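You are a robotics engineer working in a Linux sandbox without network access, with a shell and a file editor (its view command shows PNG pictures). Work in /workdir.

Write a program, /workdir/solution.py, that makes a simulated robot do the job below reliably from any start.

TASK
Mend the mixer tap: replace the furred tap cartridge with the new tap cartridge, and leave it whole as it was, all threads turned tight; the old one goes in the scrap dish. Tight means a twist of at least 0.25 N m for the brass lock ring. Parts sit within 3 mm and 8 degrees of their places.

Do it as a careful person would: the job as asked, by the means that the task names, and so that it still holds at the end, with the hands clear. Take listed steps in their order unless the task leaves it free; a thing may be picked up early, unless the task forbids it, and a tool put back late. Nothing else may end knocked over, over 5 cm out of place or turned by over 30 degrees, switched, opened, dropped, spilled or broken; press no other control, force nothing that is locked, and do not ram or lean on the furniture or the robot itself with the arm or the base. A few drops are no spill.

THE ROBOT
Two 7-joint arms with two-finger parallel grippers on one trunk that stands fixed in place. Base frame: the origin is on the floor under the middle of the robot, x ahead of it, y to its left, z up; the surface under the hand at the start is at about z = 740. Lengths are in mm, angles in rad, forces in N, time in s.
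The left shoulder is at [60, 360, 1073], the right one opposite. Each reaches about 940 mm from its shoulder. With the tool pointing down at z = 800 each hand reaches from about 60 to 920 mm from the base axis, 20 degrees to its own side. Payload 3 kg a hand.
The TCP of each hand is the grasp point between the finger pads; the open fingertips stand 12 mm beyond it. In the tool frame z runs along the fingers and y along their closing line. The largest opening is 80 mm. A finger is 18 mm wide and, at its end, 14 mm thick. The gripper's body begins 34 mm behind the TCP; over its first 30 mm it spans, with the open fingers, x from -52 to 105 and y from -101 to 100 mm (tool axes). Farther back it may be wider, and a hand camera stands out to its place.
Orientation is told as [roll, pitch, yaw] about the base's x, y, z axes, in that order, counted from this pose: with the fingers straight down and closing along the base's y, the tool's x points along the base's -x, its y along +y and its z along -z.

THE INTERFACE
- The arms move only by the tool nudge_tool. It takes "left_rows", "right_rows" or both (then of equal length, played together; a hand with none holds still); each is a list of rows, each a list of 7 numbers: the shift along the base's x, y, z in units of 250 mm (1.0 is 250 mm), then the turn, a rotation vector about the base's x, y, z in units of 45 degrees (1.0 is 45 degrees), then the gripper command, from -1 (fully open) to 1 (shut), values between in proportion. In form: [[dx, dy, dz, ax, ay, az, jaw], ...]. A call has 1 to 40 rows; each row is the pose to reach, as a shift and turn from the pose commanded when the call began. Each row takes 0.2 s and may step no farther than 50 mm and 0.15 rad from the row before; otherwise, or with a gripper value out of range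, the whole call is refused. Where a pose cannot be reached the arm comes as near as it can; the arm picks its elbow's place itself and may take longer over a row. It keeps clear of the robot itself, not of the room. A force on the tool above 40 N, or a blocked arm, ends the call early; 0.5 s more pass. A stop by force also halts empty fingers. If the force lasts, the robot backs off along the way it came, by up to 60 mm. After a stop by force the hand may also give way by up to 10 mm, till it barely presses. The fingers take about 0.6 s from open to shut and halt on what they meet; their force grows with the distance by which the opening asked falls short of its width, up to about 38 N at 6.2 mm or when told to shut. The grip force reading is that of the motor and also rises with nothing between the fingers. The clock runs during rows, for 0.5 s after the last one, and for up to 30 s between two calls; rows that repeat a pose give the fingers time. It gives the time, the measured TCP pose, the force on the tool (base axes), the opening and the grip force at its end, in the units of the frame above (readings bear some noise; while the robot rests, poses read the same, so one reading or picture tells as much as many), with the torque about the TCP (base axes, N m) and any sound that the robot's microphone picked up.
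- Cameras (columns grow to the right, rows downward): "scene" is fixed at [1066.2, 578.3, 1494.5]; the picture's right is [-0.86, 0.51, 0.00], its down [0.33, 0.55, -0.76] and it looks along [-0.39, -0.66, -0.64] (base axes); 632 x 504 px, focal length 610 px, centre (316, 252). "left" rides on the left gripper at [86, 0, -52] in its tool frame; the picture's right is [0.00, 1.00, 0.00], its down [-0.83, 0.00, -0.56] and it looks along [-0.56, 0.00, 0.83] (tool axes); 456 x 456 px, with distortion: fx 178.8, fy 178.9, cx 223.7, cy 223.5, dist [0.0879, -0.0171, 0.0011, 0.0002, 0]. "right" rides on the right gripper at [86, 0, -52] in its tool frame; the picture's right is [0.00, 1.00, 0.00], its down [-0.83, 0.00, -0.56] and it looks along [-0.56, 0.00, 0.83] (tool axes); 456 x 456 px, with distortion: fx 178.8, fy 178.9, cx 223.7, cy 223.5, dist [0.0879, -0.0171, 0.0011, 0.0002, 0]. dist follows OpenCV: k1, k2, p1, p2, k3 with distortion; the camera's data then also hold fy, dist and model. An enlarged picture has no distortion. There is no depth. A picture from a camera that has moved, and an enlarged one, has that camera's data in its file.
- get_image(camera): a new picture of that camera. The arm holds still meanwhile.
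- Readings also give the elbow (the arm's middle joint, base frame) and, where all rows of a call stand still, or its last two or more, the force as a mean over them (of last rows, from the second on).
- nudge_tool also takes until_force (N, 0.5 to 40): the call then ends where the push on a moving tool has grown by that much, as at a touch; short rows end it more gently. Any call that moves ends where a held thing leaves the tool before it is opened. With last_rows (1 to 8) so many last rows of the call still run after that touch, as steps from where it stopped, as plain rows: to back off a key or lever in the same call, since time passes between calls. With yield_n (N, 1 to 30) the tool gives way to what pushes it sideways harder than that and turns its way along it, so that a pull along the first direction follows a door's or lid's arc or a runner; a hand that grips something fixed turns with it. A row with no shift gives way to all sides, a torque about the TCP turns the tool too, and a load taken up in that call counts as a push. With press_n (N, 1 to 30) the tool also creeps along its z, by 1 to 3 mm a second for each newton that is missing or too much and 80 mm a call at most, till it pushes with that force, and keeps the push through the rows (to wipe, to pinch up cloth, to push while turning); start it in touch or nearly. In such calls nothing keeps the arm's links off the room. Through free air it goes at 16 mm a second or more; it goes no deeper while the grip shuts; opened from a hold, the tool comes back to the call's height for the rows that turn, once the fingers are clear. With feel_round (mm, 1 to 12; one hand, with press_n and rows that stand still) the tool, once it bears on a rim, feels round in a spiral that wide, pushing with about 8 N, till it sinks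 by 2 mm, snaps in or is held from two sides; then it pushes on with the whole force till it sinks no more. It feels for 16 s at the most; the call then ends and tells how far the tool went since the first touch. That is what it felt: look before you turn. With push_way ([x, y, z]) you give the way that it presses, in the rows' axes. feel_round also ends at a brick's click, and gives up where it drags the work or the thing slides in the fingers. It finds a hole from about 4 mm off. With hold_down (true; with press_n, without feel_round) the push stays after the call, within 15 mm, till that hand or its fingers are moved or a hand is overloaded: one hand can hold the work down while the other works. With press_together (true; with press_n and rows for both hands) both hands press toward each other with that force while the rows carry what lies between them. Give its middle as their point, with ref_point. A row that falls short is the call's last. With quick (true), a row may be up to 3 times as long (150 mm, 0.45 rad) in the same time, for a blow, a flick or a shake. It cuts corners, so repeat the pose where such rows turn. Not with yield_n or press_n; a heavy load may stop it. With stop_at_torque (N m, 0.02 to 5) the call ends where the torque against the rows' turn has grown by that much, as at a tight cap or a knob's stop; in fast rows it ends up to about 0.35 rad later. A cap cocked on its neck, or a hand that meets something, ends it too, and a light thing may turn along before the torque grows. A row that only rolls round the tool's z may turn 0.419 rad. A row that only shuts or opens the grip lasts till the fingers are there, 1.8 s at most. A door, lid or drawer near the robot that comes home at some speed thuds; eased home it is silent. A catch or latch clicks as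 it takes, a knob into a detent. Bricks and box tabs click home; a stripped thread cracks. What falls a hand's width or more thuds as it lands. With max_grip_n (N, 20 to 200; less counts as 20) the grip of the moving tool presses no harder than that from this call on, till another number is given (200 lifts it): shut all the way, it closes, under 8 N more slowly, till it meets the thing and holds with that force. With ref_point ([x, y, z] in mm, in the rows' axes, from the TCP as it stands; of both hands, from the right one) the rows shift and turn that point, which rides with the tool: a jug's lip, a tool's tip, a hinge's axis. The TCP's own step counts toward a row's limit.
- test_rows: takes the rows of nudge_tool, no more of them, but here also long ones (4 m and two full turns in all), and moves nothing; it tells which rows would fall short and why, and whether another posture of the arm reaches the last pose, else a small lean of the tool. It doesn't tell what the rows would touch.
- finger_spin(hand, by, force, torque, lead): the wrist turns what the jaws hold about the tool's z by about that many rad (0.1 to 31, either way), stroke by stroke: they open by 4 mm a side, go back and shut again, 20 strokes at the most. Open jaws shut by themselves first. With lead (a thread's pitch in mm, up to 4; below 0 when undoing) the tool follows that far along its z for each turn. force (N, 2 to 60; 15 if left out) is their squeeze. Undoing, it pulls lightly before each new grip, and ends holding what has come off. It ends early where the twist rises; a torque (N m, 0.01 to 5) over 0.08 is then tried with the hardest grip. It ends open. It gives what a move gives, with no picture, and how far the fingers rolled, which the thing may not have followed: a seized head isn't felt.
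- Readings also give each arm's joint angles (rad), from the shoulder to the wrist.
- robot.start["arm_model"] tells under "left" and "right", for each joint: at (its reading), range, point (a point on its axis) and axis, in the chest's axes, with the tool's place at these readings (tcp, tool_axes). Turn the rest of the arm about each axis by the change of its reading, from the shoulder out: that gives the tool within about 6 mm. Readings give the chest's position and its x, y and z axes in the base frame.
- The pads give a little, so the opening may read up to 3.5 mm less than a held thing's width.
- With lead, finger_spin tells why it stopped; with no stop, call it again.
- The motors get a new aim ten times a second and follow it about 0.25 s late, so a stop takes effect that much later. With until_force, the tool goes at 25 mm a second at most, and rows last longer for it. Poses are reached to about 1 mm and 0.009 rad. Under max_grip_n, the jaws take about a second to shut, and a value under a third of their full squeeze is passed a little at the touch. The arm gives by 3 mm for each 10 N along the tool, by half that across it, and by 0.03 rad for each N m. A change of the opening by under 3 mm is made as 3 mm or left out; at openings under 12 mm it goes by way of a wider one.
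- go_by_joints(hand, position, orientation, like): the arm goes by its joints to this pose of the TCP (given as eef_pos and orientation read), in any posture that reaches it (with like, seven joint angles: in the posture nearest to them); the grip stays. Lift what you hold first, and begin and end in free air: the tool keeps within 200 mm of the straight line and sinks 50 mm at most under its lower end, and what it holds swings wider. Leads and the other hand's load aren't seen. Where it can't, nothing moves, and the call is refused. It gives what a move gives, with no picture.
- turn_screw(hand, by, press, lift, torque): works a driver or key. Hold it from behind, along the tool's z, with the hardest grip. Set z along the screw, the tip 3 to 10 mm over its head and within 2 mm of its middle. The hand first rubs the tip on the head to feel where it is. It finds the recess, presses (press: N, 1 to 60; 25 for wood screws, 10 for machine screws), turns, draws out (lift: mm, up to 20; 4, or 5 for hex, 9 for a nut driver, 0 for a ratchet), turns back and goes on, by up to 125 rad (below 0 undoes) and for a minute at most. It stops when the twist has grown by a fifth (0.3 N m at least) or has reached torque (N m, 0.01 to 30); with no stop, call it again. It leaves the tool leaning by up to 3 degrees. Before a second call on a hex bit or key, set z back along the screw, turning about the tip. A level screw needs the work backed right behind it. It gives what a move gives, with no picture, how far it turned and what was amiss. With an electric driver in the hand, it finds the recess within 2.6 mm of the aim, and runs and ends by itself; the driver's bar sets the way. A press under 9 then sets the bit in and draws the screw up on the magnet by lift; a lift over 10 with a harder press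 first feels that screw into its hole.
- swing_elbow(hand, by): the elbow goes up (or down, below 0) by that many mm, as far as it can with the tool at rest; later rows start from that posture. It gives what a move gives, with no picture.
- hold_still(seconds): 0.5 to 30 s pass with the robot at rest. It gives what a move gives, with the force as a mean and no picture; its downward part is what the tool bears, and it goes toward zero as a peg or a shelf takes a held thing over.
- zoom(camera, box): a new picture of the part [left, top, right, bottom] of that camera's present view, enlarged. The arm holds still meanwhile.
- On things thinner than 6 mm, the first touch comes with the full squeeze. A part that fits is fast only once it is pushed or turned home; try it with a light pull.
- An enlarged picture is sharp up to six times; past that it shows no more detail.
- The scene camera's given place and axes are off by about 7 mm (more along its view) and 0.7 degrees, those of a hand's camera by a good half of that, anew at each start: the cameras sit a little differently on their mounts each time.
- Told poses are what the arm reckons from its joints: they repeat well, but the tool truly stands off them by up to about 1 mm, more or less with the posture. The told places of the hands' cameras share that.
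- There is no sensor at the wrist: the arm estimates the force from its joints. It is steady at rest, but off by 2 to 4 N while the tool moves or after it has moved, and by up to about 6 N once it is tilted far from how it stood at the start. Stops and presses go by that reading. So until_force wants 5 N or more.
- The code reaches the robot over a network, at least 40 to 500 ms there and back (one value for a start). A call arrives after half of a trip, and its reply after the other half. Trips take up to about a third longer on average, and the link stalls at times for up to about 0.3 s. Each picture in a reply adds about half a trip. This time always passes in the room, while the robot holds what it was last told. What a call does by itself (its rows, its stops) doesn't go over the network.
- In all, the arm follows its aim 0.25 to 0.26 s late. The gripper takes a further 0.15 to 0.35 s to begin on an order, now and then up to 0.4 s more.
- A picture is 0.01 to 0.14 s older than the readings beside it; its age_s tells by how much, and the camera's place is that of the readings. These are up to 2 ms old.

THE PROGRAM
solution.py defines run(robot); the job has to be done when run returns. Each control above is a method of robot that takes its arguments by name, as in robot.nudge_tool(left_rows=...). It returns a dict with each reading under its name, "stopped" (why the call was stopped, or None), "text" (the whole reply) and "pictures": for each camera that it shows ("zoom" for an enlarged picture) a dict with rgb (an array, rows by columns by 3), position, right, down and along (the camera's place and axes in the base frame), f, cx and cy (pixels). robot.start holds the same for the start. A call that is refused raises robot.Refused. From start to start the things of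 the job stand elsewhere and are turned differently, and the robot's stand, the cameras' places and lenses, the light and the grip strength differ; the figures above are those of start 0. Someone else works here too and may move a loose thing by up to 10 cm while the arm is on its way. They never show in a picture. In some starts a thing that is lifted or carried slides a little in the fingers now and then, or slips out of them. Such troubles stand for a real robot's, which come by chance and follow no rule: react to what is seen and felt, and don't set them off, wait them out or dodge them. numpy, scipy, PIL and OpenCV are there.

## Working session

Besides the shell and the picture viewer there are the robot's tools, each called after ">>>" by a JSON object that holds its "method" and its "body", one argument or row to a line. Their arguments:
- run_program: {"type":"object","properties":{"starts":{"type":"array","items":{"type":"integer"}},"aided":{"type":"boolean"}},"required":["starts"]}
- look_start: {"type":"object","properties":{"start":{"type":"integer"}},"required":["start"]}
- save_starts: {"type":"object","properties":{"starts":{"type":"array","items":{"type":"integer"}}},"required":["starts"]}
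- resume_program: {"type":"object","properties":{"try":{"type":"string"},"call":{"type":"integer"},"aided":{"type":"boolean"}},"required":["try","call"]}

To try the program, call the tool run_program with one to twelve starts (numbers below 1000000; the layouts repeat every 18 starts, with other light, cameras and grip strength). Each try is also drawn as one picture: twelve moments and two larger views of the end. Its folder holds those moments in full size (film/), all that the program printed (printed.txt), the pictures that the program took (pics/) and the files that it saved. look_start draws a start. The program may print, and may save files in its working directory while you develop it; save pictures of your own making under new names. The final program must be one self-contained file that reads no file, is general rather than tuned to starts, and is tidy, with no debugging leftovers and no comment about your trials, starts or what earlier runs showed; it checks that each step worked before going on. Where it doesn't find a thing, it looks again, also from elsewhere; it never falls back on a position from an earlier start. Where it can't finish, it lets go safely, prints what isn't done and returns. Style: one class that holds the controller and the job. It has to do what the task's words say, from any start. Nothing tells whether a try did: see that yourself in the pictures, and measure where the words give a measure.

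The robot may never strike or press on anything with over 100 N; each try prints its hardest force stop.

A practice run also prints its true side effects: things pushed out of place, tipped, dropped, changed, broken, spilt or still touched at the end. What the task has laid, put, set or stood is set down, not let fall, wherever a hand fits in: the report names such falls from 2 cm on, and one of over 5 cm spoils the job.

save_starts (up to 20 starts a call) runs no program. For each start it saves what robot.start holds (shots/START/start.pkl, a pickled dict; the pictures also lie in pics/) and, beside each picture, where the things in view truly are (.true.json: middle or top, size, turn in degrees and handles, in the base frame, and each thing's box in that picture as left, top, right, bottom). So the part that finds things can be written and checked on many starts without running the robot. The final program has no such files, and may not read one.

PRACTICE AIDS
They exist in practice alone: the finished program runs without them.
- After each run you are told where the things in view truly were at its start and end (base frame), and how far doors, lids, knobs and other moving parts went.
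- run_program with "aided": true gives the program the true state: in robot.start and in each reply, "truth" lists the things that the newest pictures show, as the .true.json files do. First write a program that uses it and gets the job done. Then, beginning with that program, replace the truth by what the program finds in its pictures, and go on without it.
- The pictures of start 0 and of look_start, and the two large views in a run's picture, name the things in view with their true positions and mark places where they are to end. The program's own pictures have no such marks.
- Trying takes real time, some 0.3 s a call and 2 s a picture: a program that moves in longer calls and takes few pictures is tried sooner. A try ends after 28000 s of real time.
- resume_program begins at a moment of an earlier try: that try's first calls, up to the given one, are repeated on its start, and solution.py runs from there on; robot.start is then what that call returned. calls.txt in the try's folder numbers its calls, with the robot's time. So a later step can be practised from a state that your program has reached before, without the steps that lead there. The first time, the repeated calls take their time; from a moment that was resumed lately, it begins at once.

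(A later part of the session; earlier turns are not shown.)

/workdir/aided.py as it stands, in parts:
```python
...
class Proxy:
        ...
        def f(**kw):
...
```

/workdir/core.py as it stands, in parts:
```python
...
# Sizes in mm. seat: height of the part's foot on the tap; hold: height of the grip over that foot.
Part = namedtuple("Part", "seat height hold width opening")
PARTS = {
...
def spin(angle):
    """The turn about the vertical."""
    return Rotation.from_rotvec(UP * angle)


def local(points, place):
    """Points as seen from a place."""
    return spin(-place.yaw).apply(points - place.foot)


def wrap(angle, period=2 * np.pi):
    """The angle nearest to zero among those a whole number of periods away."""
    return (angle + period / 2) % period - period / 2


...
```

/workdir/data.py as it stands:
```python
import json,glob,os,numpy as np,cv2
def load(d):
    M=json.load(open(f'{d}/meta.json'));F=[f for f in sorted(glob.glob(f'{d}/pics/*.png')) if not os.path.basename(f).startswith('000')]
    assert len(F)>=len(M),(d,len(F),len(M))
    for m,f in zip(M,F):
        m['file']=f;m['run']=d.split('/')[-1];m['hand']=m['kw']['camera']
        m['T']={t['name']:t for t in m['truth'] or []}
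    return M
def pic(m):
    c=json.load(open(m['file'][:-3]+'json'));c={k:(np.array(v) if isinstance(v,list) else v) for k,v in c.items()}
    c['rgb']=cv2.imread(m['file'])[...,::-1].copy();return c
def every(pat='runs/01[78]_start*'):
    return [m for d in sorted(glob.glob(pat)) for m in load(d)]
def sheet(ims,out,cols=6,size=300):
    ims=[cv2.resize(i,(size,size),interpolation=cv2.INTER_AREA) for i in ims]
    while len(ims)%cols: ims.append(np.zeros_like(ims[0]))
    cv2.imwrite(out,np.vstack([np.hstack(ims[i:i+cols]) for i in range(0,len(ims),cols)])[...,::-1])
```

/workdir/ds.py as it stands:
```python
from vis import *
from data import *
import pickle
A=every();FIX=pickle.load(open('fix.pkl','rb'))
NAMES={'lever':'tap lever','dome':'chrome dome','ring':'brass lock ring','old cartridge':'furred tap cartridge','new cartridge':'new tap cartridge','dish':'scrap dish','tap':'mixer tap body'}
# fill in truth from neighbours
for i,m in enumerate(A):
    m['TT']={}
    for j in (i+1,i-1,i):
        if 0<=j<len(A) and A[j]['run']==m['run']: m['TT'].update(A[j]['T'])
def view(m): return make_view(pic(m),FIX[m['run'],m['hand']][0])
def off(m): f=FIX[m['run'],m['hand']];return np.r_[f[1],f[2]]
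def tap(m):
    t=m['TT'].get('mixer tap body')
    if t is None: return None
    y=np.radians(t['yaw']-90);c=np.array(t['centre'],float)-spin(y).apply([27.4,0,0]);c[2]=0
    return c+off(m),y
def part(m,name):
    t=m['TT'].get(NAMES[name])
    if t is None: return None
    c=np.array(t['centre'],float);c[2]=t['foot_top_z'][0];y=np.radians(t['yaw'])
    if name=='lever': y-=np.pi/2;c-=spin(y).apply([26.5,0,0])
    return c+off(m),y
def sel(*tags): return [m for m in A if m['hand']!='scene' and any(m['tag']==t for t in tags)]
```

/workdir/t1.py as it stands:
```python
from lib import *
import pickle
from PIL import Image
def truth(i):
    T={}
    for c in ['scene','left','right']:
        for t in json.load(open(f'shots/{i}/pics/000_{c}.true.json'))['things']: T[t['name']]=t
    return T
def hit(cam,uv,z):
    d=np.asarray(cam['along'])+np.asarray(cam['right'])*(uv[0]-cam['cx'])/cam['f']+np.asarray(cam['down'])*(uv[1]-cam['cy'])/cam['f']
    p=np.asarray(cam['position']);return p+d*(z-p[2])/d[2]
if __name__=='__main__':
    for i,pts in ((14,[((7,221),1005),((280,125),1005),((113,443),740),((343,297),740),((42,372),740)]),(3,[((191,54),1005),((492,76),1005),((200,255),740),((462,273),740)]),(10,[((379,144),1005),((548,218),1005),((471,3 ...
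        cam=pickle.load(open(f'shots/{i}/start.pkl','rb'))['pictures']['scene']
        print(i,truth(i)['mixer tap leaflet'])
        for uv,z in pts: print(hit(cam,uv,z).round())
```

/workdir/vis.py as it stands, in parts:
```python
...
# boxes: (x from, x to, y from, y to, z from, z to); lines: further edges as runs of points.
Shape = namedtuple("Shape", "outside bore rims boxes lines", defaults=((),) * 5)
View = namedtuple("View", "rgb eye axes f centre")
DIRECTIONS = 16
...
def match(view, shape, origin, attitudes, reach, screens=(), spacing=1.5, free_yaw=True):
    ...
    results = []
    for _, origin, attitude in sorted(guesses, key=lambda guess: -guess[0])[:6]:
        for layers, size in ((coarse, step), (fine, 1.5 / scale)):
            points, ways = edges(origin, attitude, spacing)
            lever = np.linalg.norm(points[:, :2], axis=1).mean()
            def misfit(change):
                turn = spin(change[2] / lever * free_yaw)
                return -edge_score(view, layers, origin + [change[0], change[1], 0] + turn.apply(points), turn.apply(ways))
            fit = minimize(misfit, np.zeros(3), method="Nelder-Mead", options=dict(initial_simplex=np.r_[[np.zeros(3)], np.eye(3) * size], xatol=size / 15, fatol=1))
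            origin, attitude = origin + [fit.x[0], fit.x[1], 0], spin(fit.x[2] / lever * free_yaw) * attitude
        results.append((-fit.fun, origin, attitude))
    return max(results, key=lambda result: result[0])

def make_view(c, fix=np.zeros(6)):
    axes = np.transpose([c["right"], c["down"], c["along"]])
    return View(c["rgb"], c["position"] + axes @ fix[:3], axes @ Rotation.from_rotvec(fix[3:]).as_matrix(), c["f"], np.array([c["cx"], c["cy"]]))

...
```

View /workdir/tmp/m.png

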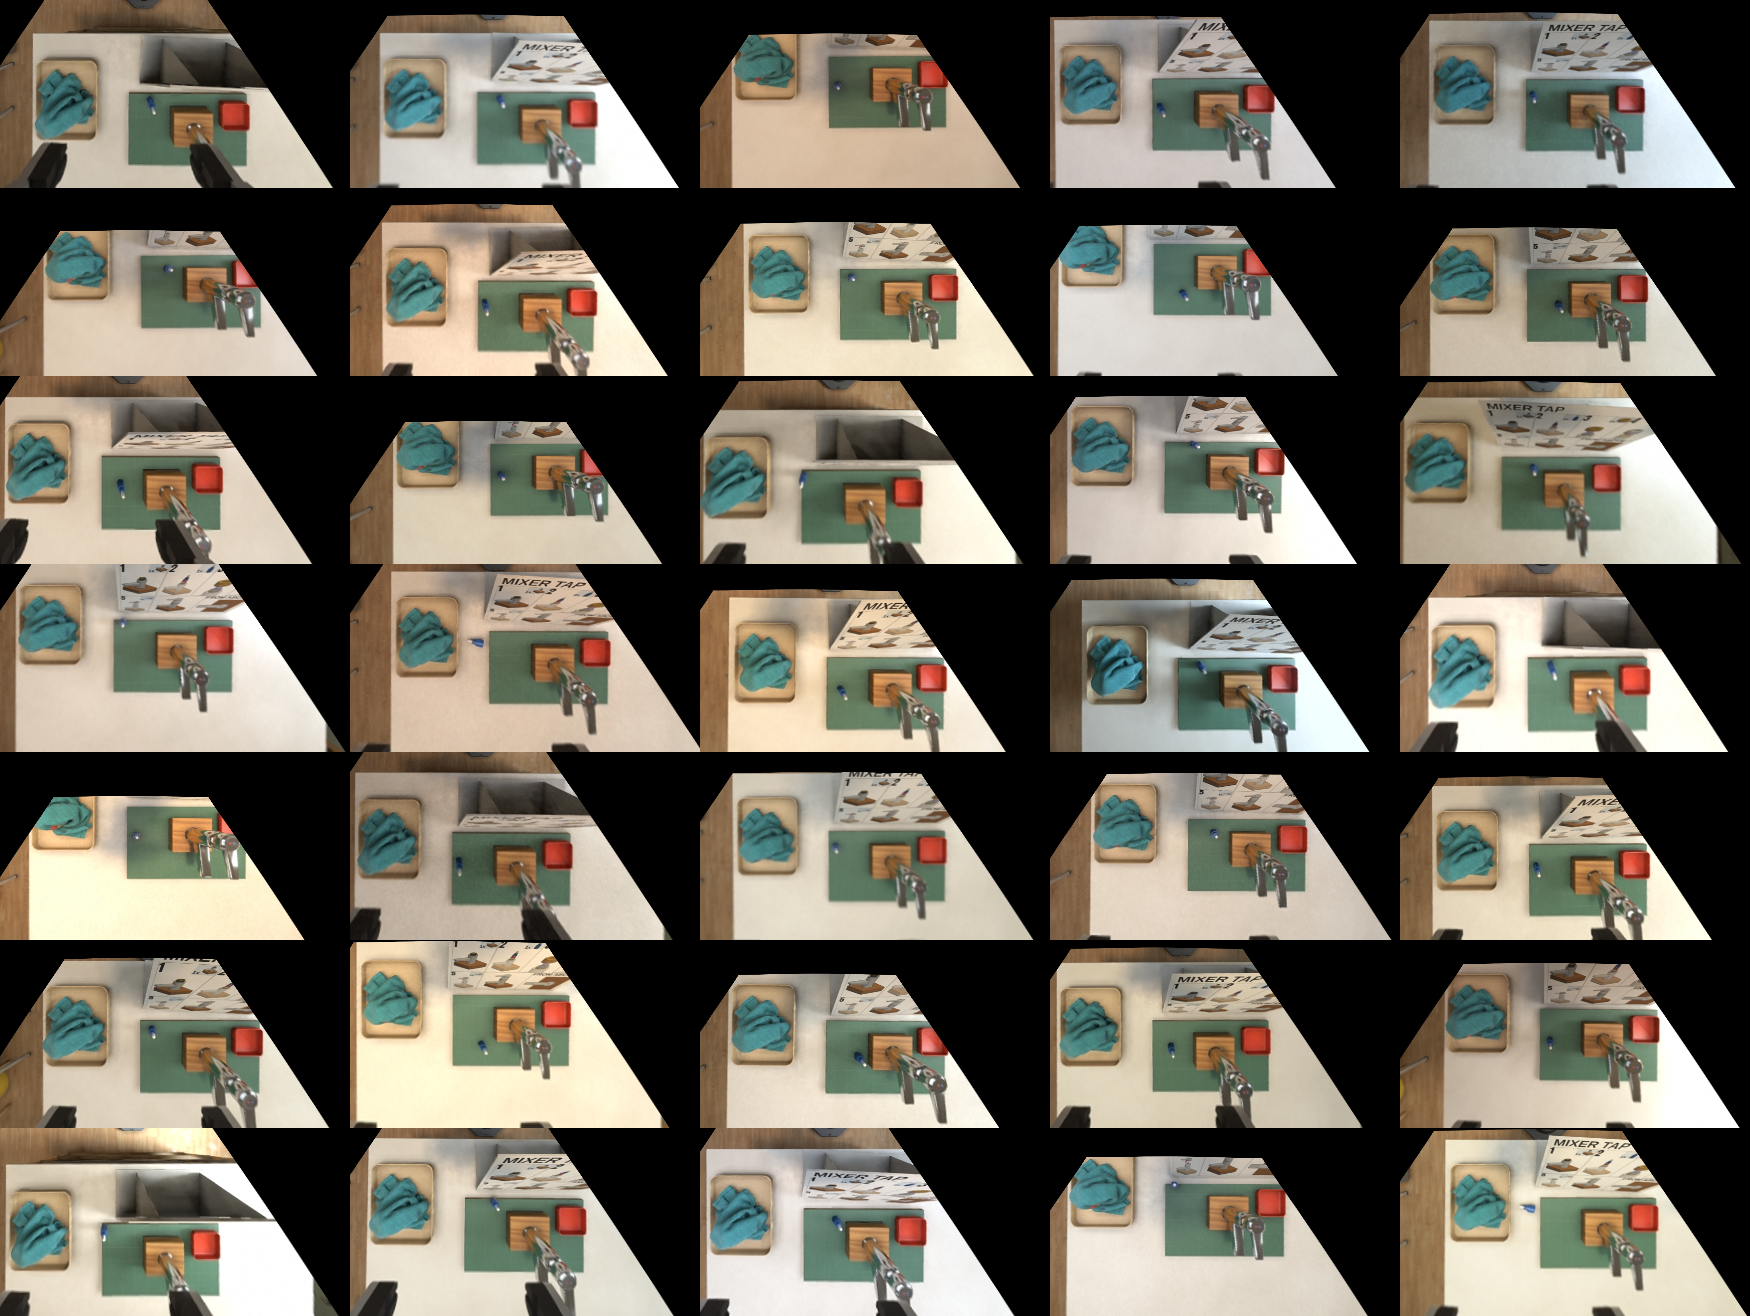

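```bash
cd /workdir && python3 -c "
from t1 import truth
for k,t in truth(3).items(): print({a:b for a,b in t.items() if a not in('box',)})
print(truth(16)['new tap cartridge']);print(truth(34)['new tap cartridge'])
for i in range(18):
    T=truth(i);d=T['chrome dome']['centre'];print(i,d[:2],[(k[:6],[round(T[k].get('centre',T[k].get('top'))[j]-d[j]) for j in (0,1)],T[k].get('yaw')) for k in T if 'leaflet' in k or 'tray' in k or 'new' in k])
"
```

```text
{'name': 'new tap cartridge', 'centre': [722.0, -263.0, 783.0], 'size': [29.0, 25.0, 62.0], 'yaw': -133.0, 'tilt': 0, 'foot_top_z': [752.0, 814.0]}
{'name': 'chrome dome', 'centre': [724.0, -60.0, 877.0], 'size': [47.0, 47.0, 27.0], 'yaw': 90.0, 'tilt': 0, 'foot_top_z': [863.0, 890.0]}
{'name': 'tap lever', 'centre': [751.0, -60.0, 910.0], 'size': [43.0, 96.0, 32.0], 'yaw': 90.0, 'tilt': 0, 'foot_top_z': [894.0, 926.0]}
{'name': 'mixer scrap', 'top': [689.0, 105.0, 756.0], 'size': [94.0, 94.0], 'yaw': 90.0}
{'name': 'mixer tap leaflet', 'centre': [502.0, -57.0, 873.0], 'size': [420.0, 193.0, 265.0], 'yaw': 90.0, 'tilt': 0, 'foot_top_z': [740.0, 1005.0]}
{'name': 'scrap dish', 'centre': [689.0, 105.0, 763.0], 'size': [100.0, 100.0, 22.0], 'yaw': 90.0, 'tilt': 0, 'foot_top_z': [752.0, 774.0]}
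{'name': 'teal t-shirt', 'centre': [643.0, -528.0, 776.0], 'corners': [[743.0, -457.0, 747.0], [694.0, -427.0, 748.0], [525.0, -576.0, 752.0], [599.0, -627.0, 746.0]], 'top_z': 855.0, 'own_corners': [[639.0, -449.0, 745.0], [647.0, -521.0, 745.0], [545.0, -577.0, 745.0], [720.0, -473.0, 745.0]], 'lies_open': 0.21, 'neck': [620.0, -612.0, 749.0]}
{'name': 'ironing tray', 'centre': [634.0, -525.0, 755.0], 'size': [300.0, 230.0, 30.0], 'yaw': 180.0, 'tilt': 0, 'foot_top_z': [740.0, 770.0]}
{'name': 'mixer tap body', 'centre': [751.0, -60.0, 813.0], 'size': [140.0, 175.0, 123.0], 'yaw': 90.0, 'tilt': 0, 'foot_top_z': [752.0, 875.0]}
{'name': 'new tap cartridge', 'centre': [608.0, -194.0, 752.0], 'size': [29.0, 25.0, 62.0], 'yaw': 166.0, 'tilt': 90, 'foot_top_z': [738.0, 767.0], 'box': [209, 189, 233, 201]}
{'name': 'new tap cartridge', 'centre': [608.0, -194.0, 752.0], 'size': [29.0, 25.0, 62.0], 'yaw': 166.0, 'tilt': 90, 'foot_top_z': [738.0, 767.0], 'box': [214, 179, 237, 190]}
0 [774.0, 40.0] [('new ta', [-84, -148], 7.0), ('mixer ', [-226, 26], 87.0)]
1 [774.0, 40.0] [('new ta', [-86, -144], 159.0), ('mixer ', [-235, 37], 87.0)]
2 [624.0, 40.0] [('new ta', [5, -196], -60.0), ('mixer ', [-234, -16], 88.0)]
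3 [724.0, -60.0] [('new ta', [-2, -203], -133.0), ('mixer ', [-222, 3], 90.0), ('ironin', [-90, -465], 180.0)]
4 [724.0, 40.0] [('new ta', [-49, -204], 1.0), ('mixer ', [-230, 0], 90.0)]
5 [674.0, 90.0] [('new ta', [-56, -132], 134.0), ('mixer ', [-228, 8], 88.0), ('ironin', [-90, -465], 180.0)]
6 [774.0, 40.0] [('new ta', [-26, -204], 36.0), ('mixer ', [-226, 23], 91.0), ('ironin', [-90, -465], 180.0)]
7 [724.0, 90.0] [('new ta', [-76, -187], -43.0), ('mixer ', [-233, -7], 87.0)]
8 [624.0, -60.0] [('new ta', [84, -117], -102.0), ('mixer ', [-222, -39], 89.0), ('ironin', [-90, -465], 180.0)]
9 [724.0, 40.0] [('new ta', [25, -111], -58.0), ('mixer ', [-223, -6], 91.0), ('ironin', [-90, -465], 180.0)]
10 [724.0, -60.0] [('new ta', [-9, -158], -38.0), ('mixer ', [-230, 18], 90.0), ('ironin', [-90, -465], 180.0)]
11 [674.0, 90.0] [('new ta', [14, -191], 18.0), ('mixer ', [-218, -4], 90.0), ('ironin', [-90, -465], 180.0)]
12 [774.0, -60.0] [('new ta', [-91, -222], -44.0), ('mixer ', [-220, 35], 90.0)]
13 [674.0, -10.0] [('new ta', [-99, -122], -152.0), ('mixer ', [-234, 22], 91.0), ('ironin', [-90, -465], 180.0)]
14 [724.0, -60.0] [('new ta', [-71, -109], -85.0), ('mixer ', [-232, -25], 87.0)]
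15 [624.0, -10.0] [('new ta', [-100, -195], 44.0), ('mixer ', [-230, 0], 90.0)]
16 [674.0, 90.0] [('new ta', [-66, -284], 166.0), ('mixer ', [-232, -38], 87.0)]
17 [774.0, 40.0] [('new ta', [13, -179], 71.0), ('mixer ', [-235, -15], 92.0), ('ironin', [-90, -465], 180.0)]
```

```bash
cd /workdir && cat > p1.py <<'EOF'
"""Mends a mixer tap: strips it, swaps the cartridge and builds it up again. Lengths in mm, angles in rad."""
from collections import namedtuple
from itertools import product

import cv2
import numpy as np
from scipy.ndimage import map_coordinates
from scipy.optimize import least_squares, minimize
from scipy.spatial.transform import Rotation

HANDS = ("left", "right")
UP = np.array([0.0, 0.0, 1.0])
TOOL_DOWN = Rotation.from_matrix(np.diag([-1.0, 1.0, -1.0]))
TABLE_Z, MAT_Z, CARRY_Z, HIGH_Z = 740.0, 752.0, 965.0, 1080.0

# Where a thing is: the middle of its foot and its attitude.
Place = namedtuple("Place", "foot turn")
# A picture without distortion: the camera's place, its axes as columns, focal length and centre.
View = namedtuple("View", "rgb eye axes f centre")
# How a thing looks. outside, bore: (height, radius) profiles of a turned body; rims: its sharp circles as
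# (height, radius[, y]); boxes: (x from, x to, y from, y to, z from, z to); lines: further edges as runs of points.
Shape = namedtuple("Shape", "outside bore rims boxes lines", defaults=((),) * 5)
# How a part is handled. seat: the height of its foot on the tap; hold: of the grip over that foot.
Part = namedtuple("Part", "seat height hold width opening")


def rounded_rim(half_x, half_y, corner, height):
    """The straight runs of a level rectangle with rounded corners."""
    return ([[(side * half_x, y, height) for y in (corner - half_y, half_y - corner)] for side in (-1, 1)]
            + [[(x, side * half_y, height) for x in (corner - half_x, half_x - corner)] for side in (-1, 1)])


# The leaflet leans back from its foot: half its width, how far back its top edge lies, and how high.
LEAFLET_HALF, LEAFLET_BACK, LEAFLET_RISE = 210.0, 153.0, 265.0
CARTRIDGE = Shape(outside=[(0, 12.4), (29.5, 12.4), (29.6, 8.8), (43.6, 8.8)],
                  rims=[(0, 12.4), (29.5, 12.4), (29.6, 8.8), (43.6, 8.6)],
                  boxes=[(-3.9, 3.9, -3.9, 3.9, 43.6, 60.6), (-2.8, 2.8, 12, 14.5, 3, 23.5),
                         (-2.8, 2.8, -14.5, -12, 3, 23.5)])
SHAPES = {
    "mat": Shape(boxes=[(-140, 140, -230, 230, 0, 12)]),
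    "tray": Shape(lines=rounded_rim(150, 115, 30, 28) + rounded_rim(143, 108, 25, 28)),
    "leaflet": Shape(lines=[[(-LEAFLET_BACK * up, side * LEAFLET_HALF, LEAFLET_RISE * up)
                             for up, side in ((0, 1), (1, 1), (1, -1), (0, -1), (0, 1))]]),
    "dish": Shape(lines=rounded_rim(50, 50, 10, 21) + rounded_rim(47, 47, 8, 22)),
    "tap": Shape(outside=[(30, 23.3), (110, 23.3)], boxes=[(-60, 60, -70, 70, 0, 30)]),
    "seat": Shape(outside=[(80, 23.3), (110.6, 23.3), (110.7, 17), (123, 17)],
                  bore=[(97, 13), (121.6, 13), (123, 14.1)],
                  rims=[(110.6, 23.2), (123, 17), (123, 14.1), (121.6, 13)]),
    "lever": Shape(outside=[(0, 21.1), (20.2, 21.1), (25, 16)],
                   rims=[(0, 21.1), (20.2, 21), (25, 16), (25.2, 2.5, 4), (25.2, 2.5, -4)],
                   lines=[[(20, side * 10.7, 24.5), (72, side * 8, 31)] for side in (-1, 1)]),
    "dome": Shape(outside=[(0, 23.5), (14, 23.4), (18, 23), (21, 22), (24, 20.4), (26, 17.2), (27.4, 13)],
                  bore=[(0, 21.5), (20, 21), (24.3, 17), (24.4, 10.4), (27.5, 10.4)],
                  rims=[(0, 23.5), (0, 21.5), (27.4, 10.4), (24.4, 10.4)]),
    "ring": Shape(outside=[(0, 20.3), (16, 20.3), (17, 19.5)], bore=[(0, 17), (13, 17), (13.1, 10.2), (17, 10.2)],
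                  rims=[(0, 20.3), (0, 17), (17, 19.5), (17, 10.2)]),
    "old cartridge": CARTRIDGE,
    "new cartridge": CARTRIDGE,
}
PARTS = {
    "lever": Part(894.0, 25.0, 13.5, 42.3, 66.0),
    "dome": Part(863.0, 27.0, 13.5, 46.9, 70.0),
    "ring": Part(865.0, 17.0, 13.5, 40.0, 60.0),
    "old cartridge": Part(849.0, 62.0, 44.0, 16.8, 42.0),
    "new cartridge": Part(849.0, 62.0, 44.0, 16.8, 42.0),
}
THREAD_PITCH = 1.5
EDGE_DIRECTIONS = 16


# ---------------------------------------------------------------------- geometry

def spin(angle):
    """The turn about the vertical."""
    return Rotation.from_rotvec(UP * angle)


def wrap(angle, period=2 * np.pi):
    """The angle nearest to zero among those a whole number of periods away."""
    return (angle + period / 2) % period - period / 2


def yaw_of(turn):
    """The part of a turn that goes about the vertical."""
    _, _, z, w = turn.as_quat()
    return wrap(2 * np.arctan2(z, w))


def local(points, place):
    """Points as seen from a place."""
    return place.turn.inv().apply(points - place.foot)


def is_inside(shape, points):
    x, y, z = np.moveaxis(points, -1, 0)
    inside = np.zeros(x.shape, bool)
    if shape.outside:
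        radius = np.hypot(x, y)
        inside = radius < np.interp(z, *np.transpose(shape.outside), left=0, right=0) - 0.2
        if shape.bore:
            inside &= radius > np.interp(z, *np.transpose(shape.bore), left=-1, right=-1) + 0.2
    for x0, x1, y0, y1, z0, z1 in shape.boxes:
        inside |= (x0 < x) & (x < x1) & (y0 < y) & (y < y1) & (z0 < z) & (z < z1)
    return inside


def edge_runs(shape, eye):
    """The edges and the silhouette of a shape as runs of points, for an eye in the shape's frame."""
    runs = [np.array(line, float) for line in shape.lines]
    angles = np.linspace(0, 2 * np.pi, 73)
    for height, radius, *offset in shape.rims:
        runs.append(np.c_[radius * np.cos(angles), radius * np.sin(angles) + sum(offset), np.full(73, height)])
    for x0, x1, y0, y1, z0, z1 in shape.boxes:
        corners = [(x0, y0), (x1, y0), (x1, y1), (x0, y1), (x0, y0)]
        runs += [np.array([(*one, z), (*other, z)]) for z in (z0, z1) for one, other in zip(corners, corners[1:])]
        runs += [np.array([(x, y, z0), (x, y, z1)]) for x, y in corners[:4]]
    for low, high in zip(shape.outside, shape.outside[1:]):
        heights, radii = np.array([low, high], float).T
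        cosine = (radii[0] + np.diff(radii) / np.diff(heights) * (eye[2] - heights[0])) / np.hypot(*eye[:2])
        if abs(cosine[0]) < 1:
            for angle in np.arctan2(eye[1], eye[0]) + np.array([-1, 1]) * np.arccos(cosine):
                runs.append(np.c_[radii * np.cos(angle), radii * np.sin(angle), heights])
    return runs


def visible_edges(model, eye, place, spacing):
    """Middles and spans of short edge pieces that an eye sees of a model, a list of (shape, height) at a place."""
    eye = local(eye, place)
    middles, spans = [], []
    for shape, height in model:
        for run in edge_runs(shape, eye - UP * height):
            length = np.r_[0, np.cumsum(np.linalg.norm(np.diff(run, axis=0), axis=1))]
            steps = np.linspace(0, length[-1], int(np.ceil(length[-1] / spacing)) + 1)
            points = np.transpose([np.interp(steps, length, column) for column in run.T]) + UP * height
            middles.append((points[1:] + points[:-1]) / 2)
            spans.append(np.diff(points, axis=0))
    middles, spans = np.concatenate(middles), np.concatenate(spans)
    sight = (eye - middles) / np.linalg.norm(eye - middles, axis=1, keepdims=True)
    rays = middles[:, None] + sight[:, None] * np.geomspace(0.8, 120, 40)[:, None]
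    hidden = np.any([is_inside(shape, rays - UP * height).any(axis=1) for shape, height in model], axis=0)
    return place.turn.apply(middles[~hidden]), place.turn.apply(spans[~hidden])


# ---------------------------------------------------------------------- pictures

def view_of(picture, mount_error=(0, 0, 0, 0, 0, 0)):
    """A picture with its camera's data, corrected by a shift and a turn in the camera's own axes."""
    axes = np.transpose([picture["right"], picture["down"], picture["along"]])
    return View(np.asarray(picture["rgb"]), picture["position"] + axes @ mount_error[:3],
                axes @ Rotation.from_rotvec(mount_error[3:]).as_matrix(), picture["f"],
                np.array([picture["cx"], picture["cy"]]))


def pixels(view, points):
    seen = (points - view.eye) @ view.axes
    return view.centre + view.f * seen[..., :2] / np.maximum(seen[..., 2:], 1.0)


def on_level(view, pixel, height):
    """The point at a height that a pixel shows."""
    ray = view.axes @ np.r_[(pixel - view.centre) / view.f, 1.0]
    return view.eye + ray * (height - view.eye[2]) / min(ray[2], -0.01)


def patches(view, colour, level=0.0):
    """Centres and areas in pixels of the patches of a colour, the largest first; level asks for a deeper tint."""
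    red, green, blue = np.moveaxis(np.log(cv2.GaussianBlur(view.rgb.astype(np.float32), (0, 0), 1.0) + 8), -1, 0)
    tint = {"red": np.minimum(red - green - 0.3, (red - green) / 2 - (green - blue)),
            "blue": np.minimum(blue - red - 0.3, blue - green - 0.1),
            "green": np.minimum(green - red - 0.15, green - blue + 0.1),
            "teal": np.minimum(green - red - 0.45, blue - red - 0.4),
            "wood": np.minimum(red - green - 0.15, green - blue - 0.3)}[colour]
    mask = cv2.morphologyEx((tint > level).astype(np.uint8), cv2.MORPH_OPEN, np.ones((3, 3)))
    found = []
    for contour in cv2.findContours(mask, cv2.RETR_EXTERNAL, cv2.CHAIN_APPROX_NONE)[0]:
        moments = cv2.moments(cv2.convexHull(contour))
        if moments["m00"] > 8:
            found.append((np.array([moments["m10"], moments["m01"]]) / moments["m00"], moments["m00"]))
    return sorted(found, key=lambda patch: -patch[1])


def edge_maps(view, blur):
    """For each direction, how clearly an edge with that normal passes through each pixel."""
    image = cv2.GaussianBlur(np.sqrt(view.rgb.astype(np.float32) + 10), (0, 0), 1.2)
    dx, dy = cv2.Sobel(image, -1, 1, 0), cv2.Sobel(image, -1, 0, 1)
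    xx, xy, yy = (dx * dx).sum(axis=2), (dx * dy).sum(axis=2), (dy * dy).sum(axis=2)
    strength = np.sqrt(xx + yy)
    ridge = np.maximum(strength - cv2.GaussianBlur(strength, (0, 0), 2.5), 0)
    ridge /= ridge + 0.15 * strength + 0.6 * np.median(strength) + 0.02
    normal = np.arctan2(2 * xy, xx - yy) / 2
    return np.array([cv2.GaussianBlur(ridge * np.cos(normal - step * np.pi / EDGE_DIRECTIONS) ** 24, (0, 0), blur)
                     for step in range(EDGE_DIRECTIONS)], np.float32)


def edge_score(view, maps, feet, middles, spans):
    """How well edge pieces lie on a picture's edges, for each of several feet from which they are counted."""
    at = pixels(view, feet[:, None] + middles)
    along = pixels(view, feet.mean(axis=0) + middles + spans) - pixels(view, feet.mean(axis=0) + middles)
    direction = np.round(np.arctan2(along[:, 0], -along[:, 1]) / np.pi * EDGE_DIRECTIONS) % EDGE_DIRECTIONS
    values = map_coordinates(maps, [np.broadcast_to(direction, at.shape[:-1]), at[..., 1], at[..., 0]], order=1)
    weights = np.linalg.norm(along, axis=1)
    return values @ weights / (weights.sum() + 1e-6)


def match(view, model, guesses, reach, free_yaw=True):
    """Slides a model, level and within a reach, from each guessed place onto a picture: the best (score, place)."""
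    pixel = np.linalg.norm(guesses[0].foot - view.eye) / view.f
    step = max(reach / 18, 2.5 * pixel)
    coarse, fine = edge_maps(view, 0.6 * step / pixel), edge_maps(view, 0.8)
    line = step * np.arange(-int(reach / step), int(reach / step) + 1)
    grid = np.array(list(product(line, line, [0.0])))
    starts = []
    for guess in guesses:
        scores = edge_score(view, coarse, guess.foot + grid, *visible_edges(model, view.eye, guess, 12 * pixel))
        for _ in range(3):
            best = grid[scores.argmax()]
            starts.append((scores.max(), Place(guess.foot + best, guess.turn)))
            scores[np.linalg.norm(grid - best, axis=1) < 2.5 * step] = -1
    fits = [settle(view, fine, model, settle(view, coarse, model, start, step, free_yaw)[1], 1.5 * pixel, free_yaw)
            for _, start in sorted(starts, key=lambda start: -start[0])[:6]]
    return max(fits, key=lambda fit: fit[0])


def settle(view, maps, model, place, step, free_yaw):
    """Climbs from a place to the nearest one at which a model lies best on the edges: (score, place)."""
    middles, spans = visible_edges(model, view.eye, place, 6 * np.linalg.norm(place.foot - view.eye) / view.f)
    per_mm = free_yaw / np.linalg.norm(middles[:, :2], axis=1).mean()

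    def misfit(change):
        turn = spin(change[2] * per_mm)
        return -edge_score(view, maps, place.foot + [[*change[:2], 0]], turn.apply(middles), turn.apply(spans))[0]

    fit = minimize(misfit, np.zeros(3), method="Nelder-Mead",
                   options=dict(initial_simplex=np.eye(4, 3, -1) * step, xatol=step / 15, fatol=1.0))
    return -fit.fun, Place(place.foot + [*fit.x[:2], 0], spin(fit.x[2] * per_mm) * place.turn)
EOF
cat > dv.py <<'EOF'
from p1 import *
from data import *
import pickle,time
def draw(view,model,place,im=None,k=1,col=(255,0,255)):
    if im is None: im=cv2.resize(view.rgb,None,fx=k,fy=k,interpolation=cv2.INTER_CUBIC)
    p,w=visible_edges(model,view.eye,place,7*np.linalg.norm(place.foot-view.eye)/view.f/k)
    for u,v in np.clip(pixels(view,place.foot+p),-50,5000): cv2.circle(im,(int(round((u+.5)*k-.5)),int(round((v+.5)*k-.5))),1,col,-1)
    return im
def undist(c):
    c={k:(np.array(v) if isinstance(v,list) else v) for k,v in c.items()}
    if c.get('dist') is not None:
        K=np.array([[c['f'],0,c['cx']],[0,c.get('fy',c['f']),c['cy']],[0,0,1]]);K2=np.array([[c['f'],0,c['cx']],[0,c['f'],c['cy']],[0,0,1]])
        c['rgb']=cv2.undistort(c['rgb'],K,np.array(c['dist'],float),None,K2)
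    return c
def sview(i,cam): return view_of(undist(pickle.load(open(f'shots/{i}/start.pkl','rb'))['pictures'][cam]))
EOF
cat > tb.py <<'EOF'
from dv import *
import ds
def V(m): return view_of(undist(pic(m)),ds.FIX[m['run'],m['hand']][0])
def mk(p): return Shape(outside=[(30,23.3),(110,23.3)],boxes=[(-p['x'],p['x'],-p['y'],p['y'],p['z0'],p['z'])],rims=[(p['fz'],p['fr'])])
def dish(p): return Shape(lines=rounded_rim(p['o'],p['o'],10,p['zo'])+rounded_rim(p['i'],p['i'],8,p['zi']))
for tag,mk,p,org in (('block',mk,dict(x=60,y=70,z=30,z0=0,fz=32,fr=28),lambda m:ds.tap(m)[0]+[0,0,752]),('find dish',dish,dict(o=50,i=47,zo=21,zi=22),lambda m:ds.part(m,'dish')[0])):
    D=[];ims=[]
    for m in ds.sel(tag):
        v=V(m);o=org(m);t=time.time()
        s,pl=match(v,[(mk(p),0)],[Place(o,spin(0))],15)
        print(tag,round(s,2),(pl.foot-o).round(1)[:2],round(np.degrees(yaw_of(pl.turn)),2),round(time.time()-t,1),end=' | ')
        D.append((v,edge_maps(v,1.),Place(o,spin(0)) if tag=='block' else pl));ims.append(draw(v,[(mk(p),0)],pl))
    def sc(p): return np.mean([edge_score(v,mp,pl.foot[None],*visible_edges([(mk(p),0)],v.eye,pl,3))[0] for v,mp,pl in D])
    for it in range(2):
        for k in p:
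            d=np.arange(-3,3.1,.25);p[k]=float(p[k]+d[np.argmax([sc({**p,k:p[k]+e}) for e in d])])
    print('\n',p,sc(p));sheet(ims[:4],f'tmp/{tag[0]}.png',4,456)
cv2.imwrite('tmp/m.png',np.vstack([cv2.imread('tmp/b.png'),cv2.imread('tmp/f.png')]))
EOF
python3 tb.py
```

```text
block 0.42 [ 0.4 -0.2] -0.03 0.7 | block 0.36 [0.1 0.8] 0.26 0.6 | block 0.39 [ 1.9 -0.2] 0.04 0.6 | block 0.4 [1.  0.2] 0.13 0.5 | block 0.36 [ 0.3 -0.1] 0.07 0.6 | block 0.39 [-0.6 -0. ] -0.29 0.7 | block 0.4 [ 1.8 -0.1] -0.11 0.5 | block 0.37 [ 0.8 -0. ] -0.27 0.5 | block 0.37 [1.1 0.3] -0.17 0.6 | block 0.34 [ 1.  -0.4] -0.33 0.9 | block 0.33 [ 1.2 -0.2] -0.79 0.8 | block 0.32 [ 2.3 -0.8] -0.35 0.8 | block 0.33 [0.8 0.2] -0.55 0.7 | block 0.31 [0.8 0.2] -0.5 0.7 | block 0.31 [ 1.5 -0.1] 0.13 0.6 | block 0.38 [-0.1 -0.8] -0.22 0.7 | block 0.35 [-0.2 -0.1] 0.31 0.8 | block 0.33 [ 0.6 -0. ] -0.5 0.6 | block 0.33 [-0.4 -0.1] -0.31 0.6 | block 0.35 [-0.8  0.1] -0.07 0.7 | 
 {'x': 59.75, 'y': 70.0, 'z': 30.75, 'z0': 3.25, 'fz': 26.0, 'fr': 22.0} 0.3004574638624137
find dish 0.38 [-0.4  0.5] 0.31 0.9 | find dish 0.44 [-0.8  0. ] -0.21 0.6 | find dish 0.44 [ 0.4 -0.1] -0.15 1.2 | find dish 0.46 [-0.5 -0. ] -0.27 0.7 | find dish 0.46 [-0.7 -0.2] -0.37 0.6 | find dish 0.44 [-0.6  0.1] -0.3 0.9 | find dish 0.47 [-0.5 -0.3] -0.18 0.8 | find dish 0.43 [-0.   0.1] -0.11 0.8 | find dish 0.48 [-0.7 -0.1] -0.13 0.6 | 
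 {'o': 47.25, 'i': 47.25, 'zo': 21.5, 'zi': 21.5} 0.466039398997835
```

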